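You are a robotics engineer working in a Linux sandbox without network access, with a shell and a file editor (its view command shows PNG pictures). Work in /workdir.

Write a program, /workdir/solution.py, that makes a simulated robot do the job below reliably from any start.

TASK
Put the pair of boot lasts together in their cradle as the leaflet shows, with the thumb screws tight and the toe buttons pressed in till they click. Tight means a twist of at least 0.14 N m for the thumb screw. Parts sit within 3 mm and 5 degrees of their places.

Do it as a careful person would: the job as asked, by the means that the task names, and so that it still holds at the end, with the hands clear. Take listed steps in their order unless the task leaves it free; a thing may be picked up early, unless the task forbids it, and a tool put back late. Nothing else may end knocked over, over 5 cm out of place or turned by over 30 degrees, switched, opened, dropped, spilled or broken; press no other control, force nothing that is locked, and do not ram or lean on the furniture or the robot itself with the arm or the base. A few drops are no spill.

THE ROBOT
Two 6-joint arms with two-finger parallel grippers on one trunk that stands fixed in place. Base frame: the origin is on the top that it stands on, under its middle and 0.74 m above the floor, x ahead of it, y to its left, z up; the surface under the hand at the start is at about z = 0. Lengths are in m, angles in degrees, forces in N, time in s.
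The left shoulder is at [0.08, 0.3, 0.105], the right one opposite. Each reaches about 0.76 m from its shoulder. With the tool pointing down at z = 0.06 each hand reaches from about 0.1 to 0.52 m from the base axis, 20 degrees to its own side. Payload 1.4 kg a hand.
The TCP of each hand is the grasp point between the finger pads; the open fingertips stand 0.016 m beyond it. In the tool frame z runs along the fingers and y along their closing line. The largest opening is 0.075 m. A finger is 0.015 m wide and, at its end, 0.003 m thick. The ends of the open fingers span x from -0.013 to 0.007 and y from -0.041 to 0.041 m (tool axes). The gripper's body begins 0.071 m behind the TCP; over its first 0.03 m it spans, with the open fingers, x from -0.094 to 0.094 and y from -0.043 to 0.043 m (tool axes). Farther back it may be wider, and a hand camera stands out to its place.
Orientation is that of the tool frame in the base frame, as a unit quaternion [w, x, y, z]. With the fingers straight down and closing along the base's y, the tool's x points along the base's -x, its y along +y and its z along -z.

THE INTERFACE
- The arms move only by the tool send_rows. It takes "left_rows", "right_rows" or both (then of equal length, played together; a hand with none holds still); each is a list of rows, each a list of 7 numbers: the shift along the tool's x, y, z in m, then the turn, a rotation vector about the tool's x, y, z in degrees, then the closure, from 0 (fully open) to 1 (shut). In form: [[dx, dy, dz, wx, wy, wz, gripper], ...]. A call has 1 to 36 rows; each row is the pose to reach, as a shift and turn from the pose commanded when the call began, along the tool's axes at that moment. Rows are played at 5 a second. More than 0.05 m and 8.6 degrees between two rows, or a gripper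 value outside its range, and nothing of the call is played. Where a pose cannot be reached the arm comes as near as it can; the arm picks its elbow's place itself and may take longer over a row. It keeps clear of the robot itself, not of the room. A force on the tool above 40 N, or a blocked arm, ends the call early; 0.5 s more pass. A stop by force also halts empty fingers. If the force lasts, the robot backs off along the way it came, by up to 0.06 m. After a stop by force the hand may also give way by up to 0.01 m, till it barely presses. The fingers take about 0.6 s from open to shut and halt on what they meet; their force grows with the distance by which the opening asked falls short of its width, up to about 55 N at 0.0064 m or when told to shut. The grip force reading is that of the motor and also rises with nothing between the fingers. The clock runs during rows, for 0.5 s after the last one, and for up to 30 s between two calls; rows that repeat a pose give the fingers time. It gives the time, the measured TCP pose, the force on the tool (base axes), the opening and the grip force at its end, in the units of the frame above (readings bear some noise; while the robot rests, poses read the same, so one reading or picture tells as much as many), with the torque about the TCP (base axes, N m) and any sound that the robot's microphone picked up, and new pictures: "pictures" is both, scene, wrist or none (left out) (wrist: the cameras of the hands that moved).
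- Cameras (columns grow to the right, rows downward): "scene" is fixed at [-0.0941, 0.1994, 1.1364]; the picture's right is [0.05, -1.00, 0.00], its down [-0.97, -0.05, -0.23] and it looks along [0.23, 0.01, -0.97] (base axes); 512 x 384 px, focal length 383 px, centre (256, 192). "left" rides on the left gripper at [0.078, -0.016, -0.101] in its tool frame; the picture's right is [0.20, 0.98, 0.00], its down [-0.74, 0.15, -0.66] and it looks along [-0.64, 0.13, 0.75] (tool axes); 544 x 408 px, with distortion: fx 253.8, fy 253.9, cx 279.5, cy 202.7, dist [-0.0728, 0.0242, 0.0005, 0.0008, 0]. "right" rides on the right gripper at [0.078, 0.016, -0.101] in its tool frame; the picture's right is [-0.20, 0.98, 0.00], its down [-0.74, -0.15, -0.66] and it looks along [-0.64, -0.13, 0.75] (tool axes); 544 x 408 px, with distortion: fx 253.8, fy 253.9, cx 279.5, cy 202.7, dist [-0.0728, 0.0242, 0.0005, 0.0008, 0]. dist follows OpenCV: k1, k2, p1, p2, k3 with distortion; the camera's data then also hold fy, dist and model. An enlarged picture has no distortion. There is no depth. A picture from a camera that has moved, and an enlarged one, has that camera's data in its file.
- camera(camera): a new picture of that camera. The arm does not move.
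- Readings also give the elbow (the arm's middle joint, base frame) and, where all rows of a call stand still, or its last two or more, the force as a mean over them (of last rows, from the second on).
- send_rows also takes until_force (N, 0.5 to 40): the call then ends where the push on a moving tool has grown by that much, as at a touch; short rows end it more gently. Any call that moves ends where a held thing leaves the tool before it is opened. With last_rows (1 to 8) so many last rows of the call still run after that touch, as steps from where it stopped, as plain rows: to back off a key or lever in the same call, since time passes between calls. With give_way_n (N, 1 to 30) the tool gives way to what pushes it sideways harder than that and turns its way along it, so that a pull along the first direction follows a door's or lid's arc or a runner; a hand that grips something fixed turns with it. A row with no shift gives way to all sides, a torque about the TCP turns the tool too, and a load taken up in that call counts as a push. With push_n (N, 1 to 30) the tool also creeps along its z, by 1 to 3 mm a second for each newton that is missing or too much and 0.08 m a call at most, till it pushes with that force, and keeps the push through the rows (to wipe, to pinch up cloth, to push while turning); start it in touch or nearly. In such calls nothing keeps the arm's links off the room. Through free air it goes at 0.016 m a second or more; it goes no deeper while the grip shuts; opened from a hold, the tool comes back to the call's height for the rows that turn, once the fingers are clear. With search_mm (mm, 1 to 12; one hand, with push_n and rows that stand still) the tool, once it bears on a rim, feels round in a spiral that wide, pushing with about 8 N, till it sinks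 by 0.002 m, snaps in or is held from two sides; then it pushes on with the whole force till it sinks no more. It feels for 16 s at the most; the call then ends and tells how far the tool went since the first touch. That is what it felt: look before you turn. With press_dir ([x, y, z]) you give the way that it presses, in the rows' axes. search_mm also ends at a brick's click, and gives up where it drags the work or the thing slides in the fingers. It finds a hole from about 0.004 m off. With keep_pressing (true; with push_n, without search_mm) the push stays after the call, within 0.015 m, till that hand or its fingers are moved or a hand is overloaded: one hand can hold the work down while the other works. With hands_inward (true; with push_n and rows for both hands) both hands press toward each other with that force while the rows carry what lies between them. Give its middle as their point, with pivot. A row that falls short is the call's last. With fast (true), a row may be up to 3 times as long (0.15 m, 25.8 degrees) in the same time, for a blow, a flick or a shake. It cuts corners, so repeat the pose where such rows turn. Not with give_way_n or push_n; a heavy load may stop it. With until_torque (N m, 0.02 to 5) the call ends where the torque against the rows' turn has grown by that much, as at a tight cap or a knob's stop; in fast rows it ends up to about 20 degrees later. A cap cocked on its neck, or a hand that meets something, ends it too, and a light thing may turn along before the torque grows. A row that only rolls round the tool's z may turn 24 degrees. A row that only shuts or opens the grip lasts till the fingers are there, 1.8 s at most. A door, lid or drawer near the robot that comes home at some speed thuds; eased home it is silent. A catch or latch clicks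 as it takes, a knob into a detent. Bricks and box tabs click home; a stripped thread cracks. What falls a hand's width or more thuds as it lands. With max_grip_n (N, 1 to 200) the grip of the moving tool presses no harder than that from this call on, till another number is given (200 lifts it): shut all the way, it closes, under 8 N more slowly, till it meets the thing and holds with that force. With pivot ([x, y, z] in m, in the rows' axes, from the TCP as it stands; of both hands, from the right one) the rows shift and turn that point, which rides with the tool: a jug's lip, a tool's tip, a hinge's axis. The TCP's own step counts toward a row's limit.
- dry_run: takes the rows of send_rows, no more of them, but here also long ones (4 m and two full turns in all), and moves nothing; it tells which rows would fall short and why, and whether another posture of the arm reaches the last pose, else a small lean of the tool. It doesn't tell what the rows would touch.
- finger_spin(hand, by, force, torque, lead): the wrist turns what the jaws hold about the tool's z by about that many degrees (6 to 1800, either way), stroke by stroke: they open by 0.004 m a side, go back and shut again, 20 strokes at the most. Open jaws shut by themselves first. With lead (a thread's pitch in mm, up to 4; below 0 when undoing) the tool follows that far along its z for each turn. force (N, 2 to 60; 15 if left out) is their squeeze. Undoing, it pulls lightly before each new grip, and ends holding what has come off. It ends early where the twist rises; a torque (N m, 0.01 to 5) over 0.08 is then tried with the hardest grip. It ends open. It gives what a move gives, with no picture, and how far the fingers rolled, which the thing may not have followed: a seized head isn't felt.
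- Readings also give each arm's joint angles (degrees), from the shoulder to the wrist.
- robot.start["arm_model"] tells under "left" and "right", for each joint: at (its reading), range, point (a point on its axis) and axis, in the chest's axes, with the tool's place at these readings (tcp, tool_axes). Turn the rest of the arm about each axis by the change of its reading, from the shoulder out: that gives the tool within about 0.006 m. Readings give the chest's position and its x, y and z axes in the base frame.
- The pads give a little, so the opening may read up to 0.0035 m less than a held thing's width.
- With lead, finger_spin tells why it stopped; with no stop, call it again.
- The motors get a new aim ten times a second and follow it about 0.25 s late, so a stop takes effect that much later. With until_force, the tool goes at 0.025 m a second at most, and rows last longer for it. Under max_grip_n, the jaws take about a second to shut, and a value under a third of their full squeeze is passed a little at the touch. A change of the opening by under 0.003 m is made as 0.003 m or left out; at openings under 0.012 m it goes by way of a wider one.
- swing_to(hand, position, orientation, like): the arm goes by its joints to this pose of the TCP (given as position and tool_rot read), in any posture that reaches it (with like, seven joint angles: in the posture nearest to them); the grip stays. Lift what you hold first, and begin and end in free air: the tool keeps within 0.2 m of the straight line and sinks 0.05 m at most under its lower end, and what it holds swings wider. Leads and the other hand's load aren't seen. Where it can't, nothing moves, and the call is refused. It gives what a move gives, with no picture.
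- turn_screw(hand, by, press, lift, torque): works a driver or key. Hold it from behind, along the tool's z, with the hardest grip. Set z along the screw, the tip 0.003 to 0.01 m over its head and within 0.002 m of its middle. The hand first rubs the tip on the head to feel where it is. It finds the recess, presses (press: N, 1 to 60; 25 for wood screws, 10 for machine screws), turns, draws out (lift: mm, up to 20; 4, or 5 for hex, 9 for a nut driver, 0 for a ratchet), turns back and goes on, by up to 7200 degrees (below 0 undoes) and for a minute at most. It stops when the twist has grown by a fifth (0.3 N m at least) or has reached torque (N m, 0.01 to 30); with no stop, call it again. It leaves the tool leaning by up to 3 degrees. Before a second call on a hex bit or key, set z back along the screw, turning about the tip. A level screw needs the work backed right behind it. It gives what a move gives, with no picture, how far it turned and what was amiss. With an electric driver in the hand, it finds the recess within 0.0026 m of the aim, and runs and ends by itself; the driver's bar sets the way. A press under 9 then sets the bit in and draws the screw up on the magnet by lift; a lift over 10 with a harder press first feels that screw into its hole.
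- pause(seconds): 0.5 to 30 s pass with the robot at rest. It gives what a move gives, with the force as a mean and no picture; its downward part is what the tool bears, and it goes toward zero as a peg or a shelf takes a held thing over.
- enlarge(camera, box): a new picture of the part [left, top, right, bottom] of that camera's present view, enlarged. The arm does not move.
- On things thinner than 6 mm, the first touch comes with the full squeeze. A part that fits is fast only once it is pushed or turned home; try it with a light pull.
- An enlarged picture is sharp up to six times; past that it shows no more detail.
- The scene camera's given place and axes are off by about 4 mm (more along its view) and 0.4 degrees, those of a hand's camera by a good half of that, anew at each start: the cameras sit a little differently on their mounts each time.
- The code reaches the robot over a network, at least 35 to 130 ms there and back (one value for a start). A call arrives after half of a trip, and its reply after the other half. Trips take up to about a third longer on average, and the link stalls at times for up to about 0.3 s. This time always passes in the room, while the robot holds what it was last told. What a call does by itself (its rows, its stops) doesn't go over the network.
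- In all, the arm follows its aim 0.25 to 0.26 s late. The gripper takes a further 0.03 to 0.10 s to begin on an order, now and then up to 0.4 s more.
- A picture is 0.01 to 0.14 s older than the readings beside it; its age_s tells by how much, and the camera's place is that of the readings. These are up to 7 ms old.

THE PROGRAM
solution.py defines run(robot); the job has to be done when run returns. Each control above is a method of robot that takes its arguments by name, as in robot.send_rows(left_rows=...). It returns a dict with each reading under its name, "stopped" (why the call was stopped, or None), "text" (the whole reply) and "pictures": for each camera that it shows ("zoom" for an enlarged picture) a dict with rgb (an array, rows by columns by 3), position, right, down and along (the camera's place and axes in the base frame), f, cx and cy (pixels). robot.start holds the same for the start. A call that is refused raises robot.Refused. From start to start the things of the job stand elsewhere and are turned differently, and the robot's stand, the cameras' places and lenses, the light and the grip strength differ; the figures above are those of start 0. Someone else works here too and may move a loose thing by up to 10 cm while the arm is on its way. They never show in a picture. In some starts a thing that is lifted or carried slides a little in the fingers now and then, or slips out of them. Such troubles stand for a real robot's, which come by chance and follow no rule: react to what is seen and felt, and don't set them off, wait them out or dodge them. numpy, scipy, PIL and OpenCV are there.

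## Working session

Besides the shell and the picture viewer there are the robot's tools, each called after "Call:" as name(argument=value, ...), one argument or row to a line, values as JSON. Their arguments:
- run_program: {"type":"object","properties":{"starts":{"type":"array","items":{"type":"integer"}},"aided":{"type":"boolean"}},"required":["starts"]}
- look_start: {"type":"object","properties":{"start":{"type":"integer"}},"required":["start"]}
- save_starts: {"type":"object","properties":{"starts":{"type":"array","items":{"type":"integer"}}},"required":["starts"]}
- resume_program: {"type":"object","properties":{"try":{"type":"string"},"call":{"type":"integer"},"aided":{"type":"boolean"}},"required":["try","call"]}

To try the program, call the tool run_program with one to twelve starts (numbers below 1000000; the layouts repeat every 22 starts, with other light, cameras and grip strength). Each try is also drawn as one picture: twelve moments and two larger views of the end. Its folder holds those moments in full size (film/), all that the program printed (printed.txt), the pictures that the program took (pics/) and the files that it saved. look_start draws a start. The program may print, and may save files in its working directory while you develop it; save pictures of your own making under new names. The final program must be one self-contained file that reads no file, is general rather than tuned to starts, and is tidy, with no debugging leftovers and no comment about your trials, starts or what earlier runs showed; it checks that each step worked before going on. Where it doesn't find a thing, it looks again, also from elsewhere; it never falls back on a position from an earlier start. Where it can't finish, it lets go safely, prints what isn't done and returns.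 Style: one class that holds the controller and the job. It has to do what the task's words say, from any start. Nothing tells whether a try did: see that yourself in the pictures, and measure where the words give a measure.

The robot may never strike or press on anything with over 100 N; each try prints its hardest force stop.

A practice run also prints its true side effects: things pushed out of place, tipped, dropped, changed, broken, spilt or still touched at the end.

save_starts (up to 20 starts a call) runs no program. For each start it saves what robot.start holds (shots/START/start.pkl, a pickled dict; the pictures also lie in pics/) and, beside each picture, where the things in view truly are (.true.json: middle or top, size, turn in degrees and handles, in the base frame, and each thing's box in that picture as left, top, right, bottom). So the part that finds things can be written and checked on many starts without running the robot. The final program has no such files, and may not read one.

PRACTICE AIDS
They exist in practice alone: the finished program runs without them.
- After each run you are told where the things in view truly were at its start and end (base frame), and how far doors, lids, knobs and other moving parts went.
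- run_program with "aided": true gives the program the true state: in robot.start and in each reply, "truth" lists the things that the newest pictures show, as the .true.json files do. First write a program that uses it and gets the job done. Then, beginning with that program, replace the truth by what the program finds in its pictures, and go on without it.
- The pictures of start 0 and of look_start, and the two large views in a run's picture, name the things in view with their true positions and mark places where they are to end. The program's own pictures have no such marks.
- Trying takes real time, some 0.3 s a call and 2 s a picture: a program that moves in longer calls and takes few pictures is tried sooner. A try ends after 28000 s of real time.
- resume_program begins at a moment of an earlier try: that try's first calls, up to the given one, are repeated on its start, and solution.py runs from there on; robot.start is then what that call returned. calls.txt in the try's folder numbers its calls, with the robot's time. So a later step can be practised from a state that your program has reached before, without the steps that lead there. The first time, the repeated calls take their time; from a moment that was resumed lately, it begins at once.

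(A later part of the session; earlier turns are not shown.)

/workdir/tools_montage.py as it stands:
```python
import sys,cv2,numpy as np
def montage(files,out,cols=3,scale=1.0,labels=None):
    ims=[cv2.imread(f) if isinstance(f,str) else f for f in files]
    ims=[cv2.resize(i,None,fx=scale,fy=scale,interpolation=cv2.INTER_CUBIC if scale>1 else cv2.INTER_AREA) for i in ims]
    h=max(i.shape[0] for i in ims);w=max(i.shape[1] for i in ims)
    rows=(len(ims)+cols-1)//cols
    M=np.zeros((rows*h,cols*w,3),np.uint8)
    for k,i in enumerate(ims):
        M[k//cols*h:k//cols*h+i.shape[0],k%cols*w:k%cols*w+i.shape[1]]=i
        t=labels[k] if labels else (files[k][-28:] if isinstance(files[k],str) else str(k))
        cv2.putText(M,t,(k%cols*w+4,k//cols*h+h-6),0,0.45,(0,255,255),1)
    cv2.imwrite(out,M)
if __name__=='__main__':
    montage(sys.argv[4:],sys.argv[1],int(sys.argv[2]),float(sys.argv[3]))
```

View /workdir/tmp/m.png

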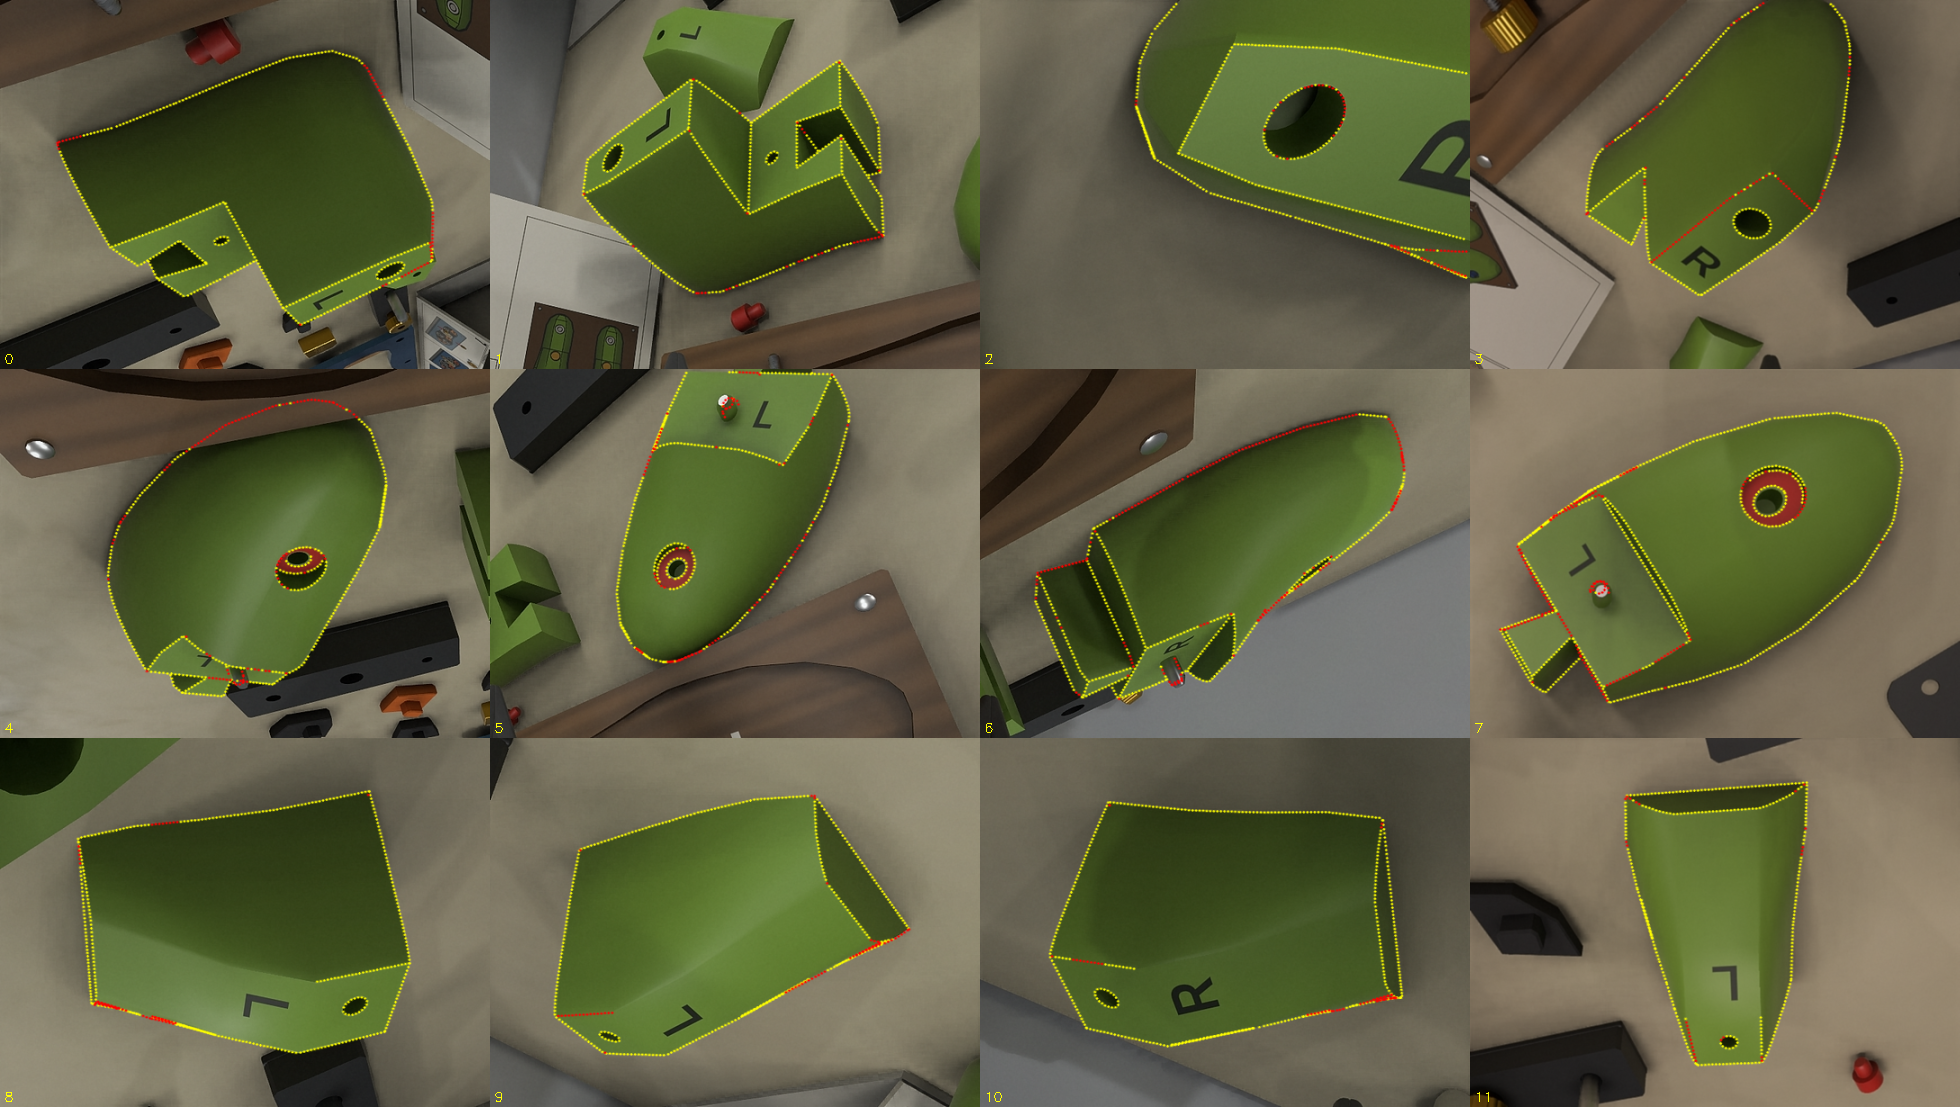

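```bash
cd /workdir/dev; wc -l *.py; cat kin.py base.py
```

```text
   47 base.py
   19 cal1.py
   38 cal2.py
   44 cal3.py
   20 data.py
   12 e1.py
   21 e2.py
   29 e3.py
   25 e4.py
   38 e5.py
   76 fit1.py
   54 kin.py
  100 shapes.py
   13 show.py
    9 t.py
   88 vis0.py
  633 total
import numpy as np, cv2, time, pickle, os
from scipy.spatial.transform import Rotation as Rot
np.set_printoptions(precision=4,suppress=True,linewidth=170)
SIDE={'left':1.0,'right':-1.0}
LO=np.array([-148.,-88,2,-88,2,-118]);HI=np.array([173.,118,175,88,178,118])
DOWN=np.diag([-1.,1,-1])
def rx(a):
    c,s=np.cos(np.radians(a)),np.sin(np.radians(a));return np.array([[1,0,0],[0,c,-s],[0,s,c]])
def ry(a):
    c,s=np.cos(np.radians(a)),np.sin(np.radians(a));return np.array([[c,0,s],[0,1,0],[-s,0,c]])
def rz(a):
    c,s=np.cos(np.radians(a)),np.sin(np.radians(a));return np.array([[c,-s,0],[s,c,0],[0,0,1]])
def pose(R,p):
    T=np.eye(4);T[:3,:3]=R;T[:3,3]=p;return T
def inv(T):
    return pose(T[:3,:3].T,-T[:3,:3].T@T[:3,3])
def rotvec(R): return cv2.Rodrigues(np.ascontiguousarray(R))[0].ravel()
def rotmat(v): return cv2.Rodrigues(np.asarray(v,float))[0]
def chain(hand,q):
    s=SIDE[hand]
    R1=rz(-s*q[0]);p1=np.array([0.06,0.3*s,0.105])
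    p2=p1+R1@[0.02,0,0];R2=R1@ry(q[1])
    p3=p2+R2@[0,0,0.264];R3=R2@ry(q[2]-90)
    p4=p3+R3@[0.245,0,0.06];R4=R3@ry(q[3]-90)
    p5=p4+R4@[0,0,-0.074];R5=R4@rx(s*(q[4]-90))
    R=R5@rz(s*q[5])@DOWN
    pts=np.array([p1,p2,p3,p4,p5,p5])
    ax=np.array([[0,0,-s],R1[:,1],R1[:,1],R1[:,1],s*R4[:,0],s*R5[:,2]])
    return pose(R,p5+R@[0.044,0,0.1663]),pts,ax
def fk(hand,q): return chain(hand,q)[0]
def ik(hand,T):
    s=SIDE[hand];R=T[:3,:3]
    w=T[:3,3]-R@[0.044,0,0.1663]-[0.06,0.3*s,0.105]
    yaw=np.degrees(np.arctan2(w[1],w[0]))
    M=rz(-yaw)@R@DOWN
    roll=np.degrees(np.arcsin(np.clip(-M[1,2],-1,1)))
    pitch=np.degrees(np.arctan2(M[0,2],M[2,2]))
    spin=np.degrees(np.arctan2(M[1,0],M[1,1]))
    a=np.hypot(w[0],w[1])-0.02+0.074*np.sin(np.radians(pitch));b=w[2]+0.074*np.cos(np.radians(pitch))
    l1,l2,d=0.264,np.hypot(0.245,0.06),np.hypot(a,b)
    if d>l1+l2-1e-4 or d<0.03: return None
    j2=np.degrees(np.arctan2(a,b)-np.arccos((l1*l1+d*d-l2*l2)/(2*l1*d)))
    j3=180+np.degrees(np.arctan2(0.06,0.245)-np.arccos((l1*l1+l2*l2-d*d)/(2*l1*l2)))
    return np.array([-s*yaw,j2,j3,pitch-j2-j3+180,90+s*roll,s*spin])
def margin(q): return -99. if q is None else float(np.min(np.minimum(q-LO,HI-q)))
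def quat(R):
    x,y,z,w=Rot.from_matrix(R).as_quat();return [float(w),float(x),float(y),float(z)]
def read_pose(r,hand):
    q=r[hand+'_tool_rot'];return pose(Rot.from_quat(list(q[1:])+[q[0]]).as_matrix(),r[hand+'_position'])
def read_q(r,hand): return np.array(r[hand+'_joint angles'])[[0,1,3,4,5,6]]
def mount(hand):
    s=SIDE[hand];r=np.array([0.2028*s,0.9792,0]);a=np.array([-0.6433,0.1333*s,0.7539]);a/=np.linalg.norm(a);r-=a*(r@a);r/=np.linalg.norm(r)
    return pose(np.c_[r,np.cross(a,r),a],[0.078,-0.0163*s,-0.1005])
def cam_pose(p): return pose(np.c_[p['right'],p['down'],p['along']],p['position'])
class Dev:
    def __init__(s,robot):
        s.robot=robot;s.r=robot.start;s.cmd={};s.grip={'left':0.,'right':0.};s.log=[];s.n=0
    def note(s,r,tag):
        if 'left_position' in r: s.r=r
        s.n+=1
        s.log.append(dict(n=s.n,tag=tag,cmd={k:v.copy() for k,v in s.cmd.items()},state={k:v for k,v in s.r.items() if k not in('pictures','truth','arm_model')},text=r.get('text'),truth=r.get('truth'),pictures=r.get('pictures')))
        return r
    def swing(s,hand,T,tag='swing'):
        q=ik(hand,T);like=[float(x) for x in np.insert(q,2,0)]
        r=s.robot.swing_to(hand=hand,position=[float(x) for x in T[:3,3]],orientation=quat(T[:3,:3]),like=like)
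        s.cmd[hand]=T.copy();return s.note(r,tag)
    def play(s,hand,poses,grip=None,tag='',pictures='none',**kw):
        if grip is not None: s.grip[hand]=grip
        while poses:
            part,poses=poses[:36],poses[36:]
            rows=[]
            for T in part:
                D=inv(s.cmd[hand])@T
                rows.append([float(x) for x in np.r_[D[:3,3],np.degrees(rotvec(D[:3,:3])),s.grip[hand]]])
            r=s.robot.send_rows(**{hand+'_rows':rows},pictures='none' if poses else pictures,**kw)
            s.cmd[hand]=part[-1].copy();s.note(r,tag)
            if r['stopped'] or 'out of reach' in r['text']: print('STOP',tag,r['stopped'],[l for l in r['text'].split('\n') if 'reach' in l]);break
        return r
    def line(s,hand,T,step=0.03,turn=7,hold=0,**kw):
        A=s.cmd[hand];v=rotvec(A[:3,:3].T@T[:3,:3]);d=T[:3,3]-A[:3,3]
        n=max(1,int(np.ceil(max(np.linalg.norm(d)/step,np.degrees(np.linalg.norm(v))/turn))))
        return s.play(hand,[pose(A[:3,:3]@rotmat(v*k/n),A[:3,3]+d*k/n) for k in range(1,n+1)]+[T]*hold,**kw)
    def joints(s,hand,q,hold=0,**kw):
        a=ik(hand,s.cmd[hand]);q=np.array(q,float);n=1
        while True:
            P=[fk(hand,a+(q-a)*k/n) for k in range(n+1)]
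            if all(np.linalg.norm(A[:3,3]-B[:3,3])<0.04 and np.linalg.norm(rotvec(A[:3,:3].T@B[:3,:3]))<np.radians(8) for A,B in zip(P,P[1:])):break
            n+=1
        return s.play(hand,P[1:]+[P[-1]]*hold,**kw)
    def cam(s,c,tag=''): return s.note(s.robot.camera(camera=c),tag)['pictures'][c]
    def zoom(s,c,box,tag=''): return s.note(s.robot.enlarge(camera=c,box=[int(round(b)) for b in box]),tag)['pictures']['zoom']
    def zoom_at(s,c,uv,w,tag=''):
        W,H=(512,384) if c=='scene' else (544,408)
        u=np.clip(uv[0],w,W-w);v=np.clip(uv[1],w*.75,H-w*.75)
        return s.zoom(c,[u-w,v-w*.75,u+w,v+w*.75],tag)
    def save(s): pickle.dump(s.log,open('log.pkl','wb'))
def project(p,X):
    c=(np.asarray(X)-p['position'])@np.c_[p['right'],p['down'],p['along']]
    return np.stack([p['f']*c[...,0]/c[...,2]+p['cx'],p['f']*c[...,1]/c[...,2]+p['cy']],-1)
def err(A,B):
    return np.r_[(B[:3,3]-A[:3,3])*1000,np.degrees(rotvec(B[:3,:3]@A[:3,:3].T))].round(1)
```

```bash
cd /workdir/dev; cat vis0.py shapes.py
```

```text
from kin import *
import json,sys
sys.path.insert(0,'/workdir')
from tools_montage import montage
class Pic:
    def __init__(s,p,T=None):
        s.rgb=p['rgb'];s.f=p['f'];s.c=np.array([p['cx'],p['cy']]);s.T0=cam_pose(p)
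        u,_,v=np.linalg.svd(s.T0[:3,:3]);s.T0[:3,:3]=u@v
        if 'dist' in p:
            K=np.array([[p['f'],0,p['cx']-.5],[0,p['fy'],p['cy']-.5],[0,0,1]]);K2=K.copy();K2[1,1]=p['f']
            m=cv2.initUndistortRectifyMap(K,np.array(p['dist']),None,K2,s.rgb.shape[1::-1],cv2.CV_32FC1)
            s.rgb=cv2.remap(s.rgb,*m,cv2.INTER_CUBIC)
        s.T=s.T0.copy() if T is None else T
        s.h,s.w=s.rgb.shape[:2]
        s.g=cv2.GaussianBlur(s.rgb.astype(np.float32),(0,0),0.7)
        s.mask=np.zeros((s.h,s.w),np.uint8)
    def px(s,C): return s.f*C[...,:2]/C[...,2:]+s.c-0.5
    def proj(s,X): return s.px((X-s.T[:3,3])@s.T[:3,:3])
def tf(T,X): return X@T[:3,:3].T+T[:3,3]
def twist(v): return pose(rotmat(v[3:]),v[:3])
def profile(img,uv,n,r,along=1):
    k=np.arange(-r-1,r+2);t=n[:,::-1]*[1,-1]
    out=0
    for a in range(-along,along+1):
        P=(uv[:,None]+k[None,:,None]*n[:,None]+a*t[:,None]).astype(np.float32)
        out=out+cv2.remap(img,P[...,0],P[...,1],cv2.INTER_LINEAR,borderMode=cv2.BORDER_REPLICATE)
    return out/(2*along+1)
def peaks(G,r,sig):
    k=np.arange(-r,r+1)
    pk=np.zeros_like(G);pk[:,1:-1]=(G[:,1:-1]>=G[:,:-2])&(G[:,1:-1]>G[:,2:])
    i=np.argmax(pk*np.sqrt(np.maximum(G,0))*np.exp(-0.5*(k/sig)**2),1);i=np.clip(i,1,2*r-1);j=np.arange(len(G))
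    a,b,c=G[j,i-1],G[j,i],G[j,i+1]
    return i-r+np.clip(0.5*(a-c)/np.minimum(a-2*b+c,-1e-6),-1,1),b*pk[j,i]
IN=[(-135.3,52),(-131.5,39.5),(-122,27),(-104.5,17),(-80,11.3),(-55,10),(-35,14.3),(-20,18.7),(-2,23.7),(20,26.7),(48,26.7),(75,26),(100,25.7),(120.5,31.7),(132,43),(136,52.5)]
OUT=[(136,63),(132,72.5),(120.5,83.5),(100,89.5),(75,90.5),(48,91.7),(20,95.7),(-2,99.5),(-20,103.3),(-35,105.3),(-55,104.3),(-80,100.3),(-104.5,91.5),(-122,80),(-131.5,70),(-135.3,62)]
def cradle_lines(eye,outer_only=False,pocket=None):
    S=[];tag=[]
    P=np.array([[148,120],[-148,120],[-148,-120],[148,-120]])*1e-3
    for a,b in zip(P,np.roll(P,-1,0)):
        n=np.array([(b-a)[1],-(b-a)[0]]);a,b=a+0.01*(b-a),b-0.01*(b-a)
        z=0.012 if n@(eye[:2]-a)<0 else 0.0
        S.append([[*a,z],[*b,z]]);tag.append(-1)
        if z==0 and not outer_only and n@(eye[:2]-a)/np.linalg.norm(n)>0.05: S.append([[*a,0.012],[*b,0.012]]);tag.append(-2)
    if not outer_only:
        for sg in(1,-1):
            P=np.array(IN+OUT if pocket is None else pocket)*[1e-3,sg*1e-3]
            for i,(a,b) in enumerate(zip(P,np.roll(P,-1,0))):
                n=-sg*np.array([(b-a)[1],-(b-a)[0]]);n/=np.linalg.norm(n);d=n@(eye[:2]-a)
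                if d<0 or d>0.05: S.append([[*a,0.012],[*b,0.012]]);tag.append(i)
                if d>0.05: S.append([[*a,0.005],[*b,0.005]]);tag.append(100+i)
    return np.array(S),np.array(tag)
def sample(pic,K,S,gap=5):
    A,B=tf(K,S[:,0]),tf(K,S[:,1]);L=np.linalg.norm(S[:,0]-S[:,1],axis=1)
    n=np.clip(np.ceil(L*pic.f/np.maximum(0.5*(A[:,2]+B[:,2]),0.1)/gap),1,200).astype(int)
    i=np.repeat(np.arange(len(S)),n);t=(np.arange(n.sum())-np.repeat(np.cumsum(n)-n,n)+.5)/n[i]
    X=S[i,0]+t[:,None]*(S[i,1]-S[i,0]);D=(S[i,1]-S[i,0])/L[i,None]
    C=tf(K,X);ok=C[:,2]>0.03;uv=pic.px(np.where(ok[:,None],C,1))
    ok&=(uv[:,0]>3)&(uv[:,1]>3)&(uv[:,0]<pic.w-4)&(uv[:,1]<pic.h-4)
    u=np.where(ok[:,None],uv,0).astype(int);ok&=pic.mask[u[:,1],u[:,0]]==0
    return X[ok],D[ok],i[ok],t[ok]
def geom(pic,K,X,D):
    C=tf(K,X);uv=pic.px(C);t=pic.px(C+1e-4*D@K[:3,:3].T)-uv;t/=np.linalg.norm(t,axis=1,keepdims=True)+1e-12
    n=t[:,::-1]*[1,-1]
    g=pic.f/C[:,2:]*np.c_[n,-(n*C[:,:2]).sum(1)/C[:,2]]
    return C,uv,n,g
def draw(pic,K,X,col=(0,255,255),im=None,sc=2):
    if im is None: im=cv2.resize(pic.rgb[...,::-1],None,fx=sc,fy=sc,interpolation=cv2.INTER_CUBIC)
    for u in pic.px(tf(K,X)):
        if np.all(np.abs(u)<3000):cv2.circle(im,tuple(np.round(((u+.5)*sc-.5)*16).astype(int).tolist()),12,col,-1,cv2.LINE_AA,4)
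    return im
def fit_cradle(pic,K,sched,pocket=None):
    lg=np.log(pic.g+8);brown=(lg[...,0]-lg[...,1]);feat=np.dstack([lg.mean(-1),3*brown,1.5*(lg[...,1]-lg[...,2])])
    K0=K.copy()
    for r,outer in sched:
        S,tag=cradle_lines(inv(K)[:3,3],outer,pocket);X,D,si,st=sample(pic,K,S,4)
        C,uv,n,g=geom(pic,K,X,D)
        P=profile(feat,uv,n,r);dP=P[:,2:]-P[:,:-2]
        if outer:
            inw=np.sign(((pic.px(tf(K,X*[0.98,0.98,1]))-uv)*n).sum(1));G=np.maximum(dP[...,1]*inw[:,None],0)
        else: G=np.linalg.norm(dP,axis=-1)
        off,st_=peaks(G,r,r*0.7);tgt=uv+off[:,None]*n;w0=np.clip(st_/0.15,0,1)*(st_>0.04)
        for it in range(5):
            C,uv,_,g=geom(pic,K,X,D);e=((tgt-uv)*n).sum(1);J=np.c_[g,np.cross(C,g)]
            sc=max(0.4,r*0.5*0.6**it);w=w0/(1+(e/sc)**2)**2
            H=J.T@(J*w[:,None])+np.diag([1e3]*3+[1e2]*3)*(r*r/4)
            K=twist(np.linalg.solve(H,J.T@(w*e)))@K
    return K,dict(X=X,e=e,w=w,H=J.T@(J*w[:,None]),D=D,tgt=tgt,n=n,tag=tag[si],t=st)
GRIP=np.array([[70,408],[70,270],[165,190],[200,148],[218,150],[195,325],[280,310],[325,305],[338,172],[360,172],[450,280],[475,340],[475,408]])
from kin import *
from types import SimpleNamespace as Record
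LEVELS=np.array([0,.07,.18,.32,.48,.64,.78,.9,.97,1])
def flank(LOFT,u,side,low=0.,high=1e3):
    i=int(np.clip(np.searchsorted(LOFT[:,0],u)-1,0,len(LOFT)-2))
    row=LOFT[i]+(LOFT[i+1]-LOFT[i])*(u-LOFT[i,0])/(LOFT[i+1,0]-LOFT[i,0])
    z=low+LEVELS*(min(high,row[1])-low)
    return np.c_[np.full(len(z),u),np.interp(z,LEVELS*row[1],row[2:12] if side>0 else row[12:]),z]
def circle(x,y,z,r,n=20):
    a=np.arange(n)*2*np.pi/n
    return np.c_[x+r*np.cos(a),y+r*np.sin(a),np.broadcast_to(z,n)]
class Mesh:
    def __init__(s): s.V=[];s.n=0;s.tri=[];s.smooth=[];s.hard=[];s.deep=[]
    def add(s,P):
        P=np.asarray(P,float);i=s.n+np.arange(P.size//3).reshape(P.shape[:-1]);s.V.append(P.reshape(-1,3));s.n+=P.size//3;return i
    def skin(s,rings,caps=(False,False)):
        g=s.add(rings);h=np.roll(g,-1,1)
        t=np.r_[np.stack([g[:-1],h[:-1],h[1:]],-1).reshape(-1,3),np.stack([g[:-1],h[1:],g[1:]],-1).reshape(-1,3)]
        cs=[np.c_[np.full(len(r)-2,r[0]),r[1:-1],r[2:]] for r in(g[0][::-1],g[-1])]
        V=np.concatenate(s.V);flip=np.linalg.det(V[np.r_[t,cs[0],cs[1]]]-V[g].mean((0,1))).sum()<0
        for f,sm in zip([t]+cs,(True,)+caps): s.tri.append(f[:,::-1] if flip else f);s.smooth+=[sm]*len(f)
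        return g
    def line(s,i,closed=False,deep=False):
        i=list(i)+list(i[:1] if closed else []);e=list(zip(i[:-1],i[1:]));s.hard+=e;s.deep+=[deep]*len(e)
    def done(s,side=1,well=None,topo=True):
        V=np.concatenate(s.V)*[1e-3,side*1e-3,1e-3]
        if not topo:return V
        tri=np.concatenate(s.tri)[:,::side];hard={frozenset(e) for e in s.hard};adj={}
        for f in np.flatnonzero(s.smooth):
            for k in range(3): adj.setdefault(frozenset((tri[f,k],tri[f,k-1])),[]).append(f)
        soft=np.array([[*e,*f] for e,f in adj.items() if len(f)==2 and e not in hard]).reshape(-1,4)
        return Record(V=V,tri=tri,soft=soft,hard=np.array(s.hard),deep=np.array(s.deep),well=well)
def build(kind,side,L,d,topo=True):
    m=Mesh();K=len(LEVELS);U=L[:,0];deck=d['deck'];well=None
    ring=lambda u,lo=0.,hi=1e3:np.r_[flank(L,u,1,lo,hi),flank(L,u,-1,lo,hi)[::-1]]
    def ridges(g,ks=(0,K-1,K,-1)):
        for k in ks:m.line(g[:,k])
    wall,joint,step=U[5],U[8],U[10]
    if kind=='heel':
        g=m.skin([ring(u) for u in U[:6]],(True,False));ridges(g,(0,-1));ridges(g[2:],(K-1,K));m.line(g[2,K-1:K+1]);m.line(g[0,[0,-1]])
        m.line(m.add(ring(wall,deck)),True)
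        g=m.skin([ring(u,0,deck) for u in(wall,d['slot'])]);ridges(g);b=[]
        for sg in(1,-1):
            R=[]
            for u,w in((d['slot'],d['slotw']),(joint,d['mouth'])):
                f=flank(L,u,sg,0,deck);R.append(np.r_[f,np.c_[f[:,0],np.full(K,d['axis']+sg*w),f[::-1,2]]])
            g=m.skin(R);ridges(g);m.line(g[1],True);m.line(g[0,[K,-1]]);b.append(g[0,[K,-1]])
        m.line([b[0][0],b[1][0]]);m.line([b[0][1],b[1][1]])
        m.line(m.add(circle(d['bore'],d['borev'],L[3,1],d['borer'])),True);m.line(m.add(circle(d['nut'],d['nutv'],deck,d['nutr'],12)),True)
    if kind=='instep':
        g=m.skin([ring(u,deck)-[0,0,deck] for u in[wall+d['gap'],*U[6:10],step-d['gap2']]]);ridges(g,(0,-1));ridges(g[:3],(K-1,K));m.line(g[0],True);m.line(g[-1],True)
        m.line(m.add(circle(d['hole'],d['holev'],L[5,1]-deck,d['holer'],12)),True)
    if kind=='fore':
        g=m.skin([ring(u,0,deck) for u in[joint+d['gap3'],U[9],step]]);ridges(g);m.line(g[0],True)
        g=m.skin([ring(u) for u in U[10:]],(False,True));ridges(g,(0,-1));m.line(g[-1,[0,-1]]);m.line(m.add(ring(step,deck)),True)
        R=[[[u,d['axis2']+sg*w,z] for u,w,sg in((joint+d['gap3'],a,1),(e,b,1),(e,b,-1),(joint+d['gap3'],a,-1))] for z,e,a,b in((0,d['ten'],d['neck'],d['tenw']),(d['lead'],d['ten'],d['neck'],d['tenw']),(d['tenh'],d['ten2'],d['neck2'],d['tenw2']))]
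        g=m.skin(R);ridges(g,range(4));m.line(g[0]);m.line(g[2])
        g=m.skin([circle(d['pin'],d['pinv'],z,r,10) for z,r in((deck,d['pinr']),(d['pinz'],d['pinr']),(d['pinh'],d['pinr2']))]);m.line(g[2],True)
        c=circle(d['sock'],d['sockv'],0,d['sockr']);c[:,2]=np.interp(c[:,0],U,L[:,1])+d['sockdz'];m.line(m.add(c),True)
        for r in('ringo','ringi'):m.line(m.add(circle(d['sock'],d['sockv'],d['sockz'],d[r],16)),True,True)
        well=np.array([d['sock'],side*d['sockv'],c[:,2].mean(),d['sockr']-1])*1e-3
    return m.done(side,well,topo)
def hidden(C,tris,slack=0.002):
    "C: points, tris: triangles, both in the camera frame"
    n=np.cross(tris[:,1]-tris[:,0],tris[:,2]-tris[:,0]);d=(n*tris[:,0]).sum(1);k=d<-1e-12
    t,n,d=tris[k].astype(np.float32),n[k].astype(np.float32),d[k].astype(np.float32);R=(C/np.linalg.norm(C,axis=1,keepdims=True)).astype(np.float32)
    ins=np.ones((len(C),len(t)),bool)
    for i in range(3):
        e=np.cross(t[:,i],t[:,i-2]);e/=np.linalg.norm(e,axis=1,keepdims=True)+1e-20;ins&=R@e.T<1e-5
    i,j=np.nonzero(ins);dist=d[j]/np.minimum((R[i]*n[j]).sum(1),-1e-20)
    out=np.zeros(len(C),bool);out[i[dist<np.linalg.norm(C[i],axis=1)-slack]]=True
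    return out
def outline(sh,K,pic,gap=5,others=None):
    V=sh.V@K[:3,:3].T+K[:3,3];T=V[sh.tri];n=np.cross(T[:,1]-T[:,0],T[:,2]-T[:,0]);front=(n*T[:,0]).sum(1)<0
    so=sh.soft[front[sh.soft[:,2]]!=front[sh.soft[:,3]]];E=np.r_[sh.hard,so[:,:2]];deep=np.r_[sh.deep,np.zeros(len(so),bool)]
    n/=np.linalg.norm(n,axis=1,keepdims=True)+1e-20;out=np.r_[np.zeros((len(sh.hard),3)),n[so[:,2]]+n[so[:,3]]]
    ok=(V[E,2]>0.02).all(1);E,deep,out=E[ok],deep[ok],out[ok]
    ln=np.minimum(np.linalg.norm(pic.px(V[E[:,0]])-pic.px(V[E[:,1]]),axis=1),2000)/gap
    cs=np.cumsum(ln);s=np.arange(0.5,cs[-1] if len(cs) else 0);i=np.searchsorted(cs,s);t=1-(cs[i]-s)/ln[i]
    E,deep,out=E[i],deep[i],out[i];X=sh.V[E[:,0]]*(1-t[:,None])+sh.V[E[:,1]]*t[:,None];D=sh.V[E[:,1]]-sh.V[E[:,0]];D/=np.linalg.norm(D,axis=1,keepdims=True)
    Y=X.copy();ok=np.ones(len(X),bool)
    if deep.any():
        ray=inv(K)[:3,3]-X[deep];Y[deep]+=ray*((sh.well[2]-X[deep,2])/ray[:,2])[:,None];ok[deep]=(np.linalg.norm(Y[deep,:2]-sh.well[:2],axis=1)<sh.well[3])&(ray[:,2]>0);Y[deep]+=ray*0.03
    C=Y@K[:3,:3].T+K[:3,3];uv=pic.px(C);ok&=(uv>3).all(1)&(uv[:,0]<pic.w-4)&(uv[:,1]<pic.h-4)
    ok[ok]=~hidden((C+out*5e-5)[ok],T if others is None else np.r_[T,others])
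    return X[ok],D[ok],E[ok],t[ok],(i>=np.count_nonzero((V[sh.hard,2]>0.02).all(1)))[ok]
def init():
    U=[0,4,15,35,60,88,105,117,137,155,171,190,215,240,257,266,270]
    H=[55,78,98,98,98,98,98,96,84,72,62,54,47,39,32,26,20]
    vl=[4,13.5,25,31,31.5,32.7,35,37,40.5,44.3,46.3,45.3,41.3,32.5,21,11,3]
    vr=[-4,-13.5,-25,-31,-31,-30.3,-30.3,-30.5,-33.3,-38.3,-42.7,-47,-45.7,-40,-30,-17.5,-5]
    top=[2,6,12,14,14.5,14.3,14.3,14.5,16,18,19,19,18,15,10,6,2]
    rows=[]
    for u,h,a,b,t in zip(U,H,vl,vr,top):
        c,w=(a+b)/2,(a-b)/2;f=np.clip((u-105)/66,0,1)
        g=(1-f)*np.array([.86,.94,1,.97,.83,.62,.4,.19,.06,0])+f*np.array([.88,.94,.98,1,.97,.88,.72,.45,.17,0])
        ww=t+(w-t)*g;rows.append(np.r_[u,h,c+ww,c-ww])
    d=dict(deck=50,slot=115,slotw=13.1,mouth=7.6,axis=2.5,axis2=2.5,bore=37,borev=0,borer=7.3,nut=101,nutv=1.5,nutr=3.2,gap=.3,gap2=.3,gap3=.3,hole=101,holev=1.5,holer=3.5,ten=115.5,neck=7.3,tenw=12.4,lead=44,tenh=50,ten2=117,neck2=5.8,tenw2=10.7,pin=153,pinv=2.5,pinr=3.5,pinz=57,pinh=62,pinr2=2.3,sock=220,sockv=-2,sockr=10.5,sockdz=0,sockz=39,ringo=10,ringi=4.3)
    return np.array(rows),{k:float(v) for k,v in d.items()}
CENTRE={'heel':[68.5,3.6,0],'fore':[192.6,-0.3,0],'instep':[129.5,2,0]}
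```

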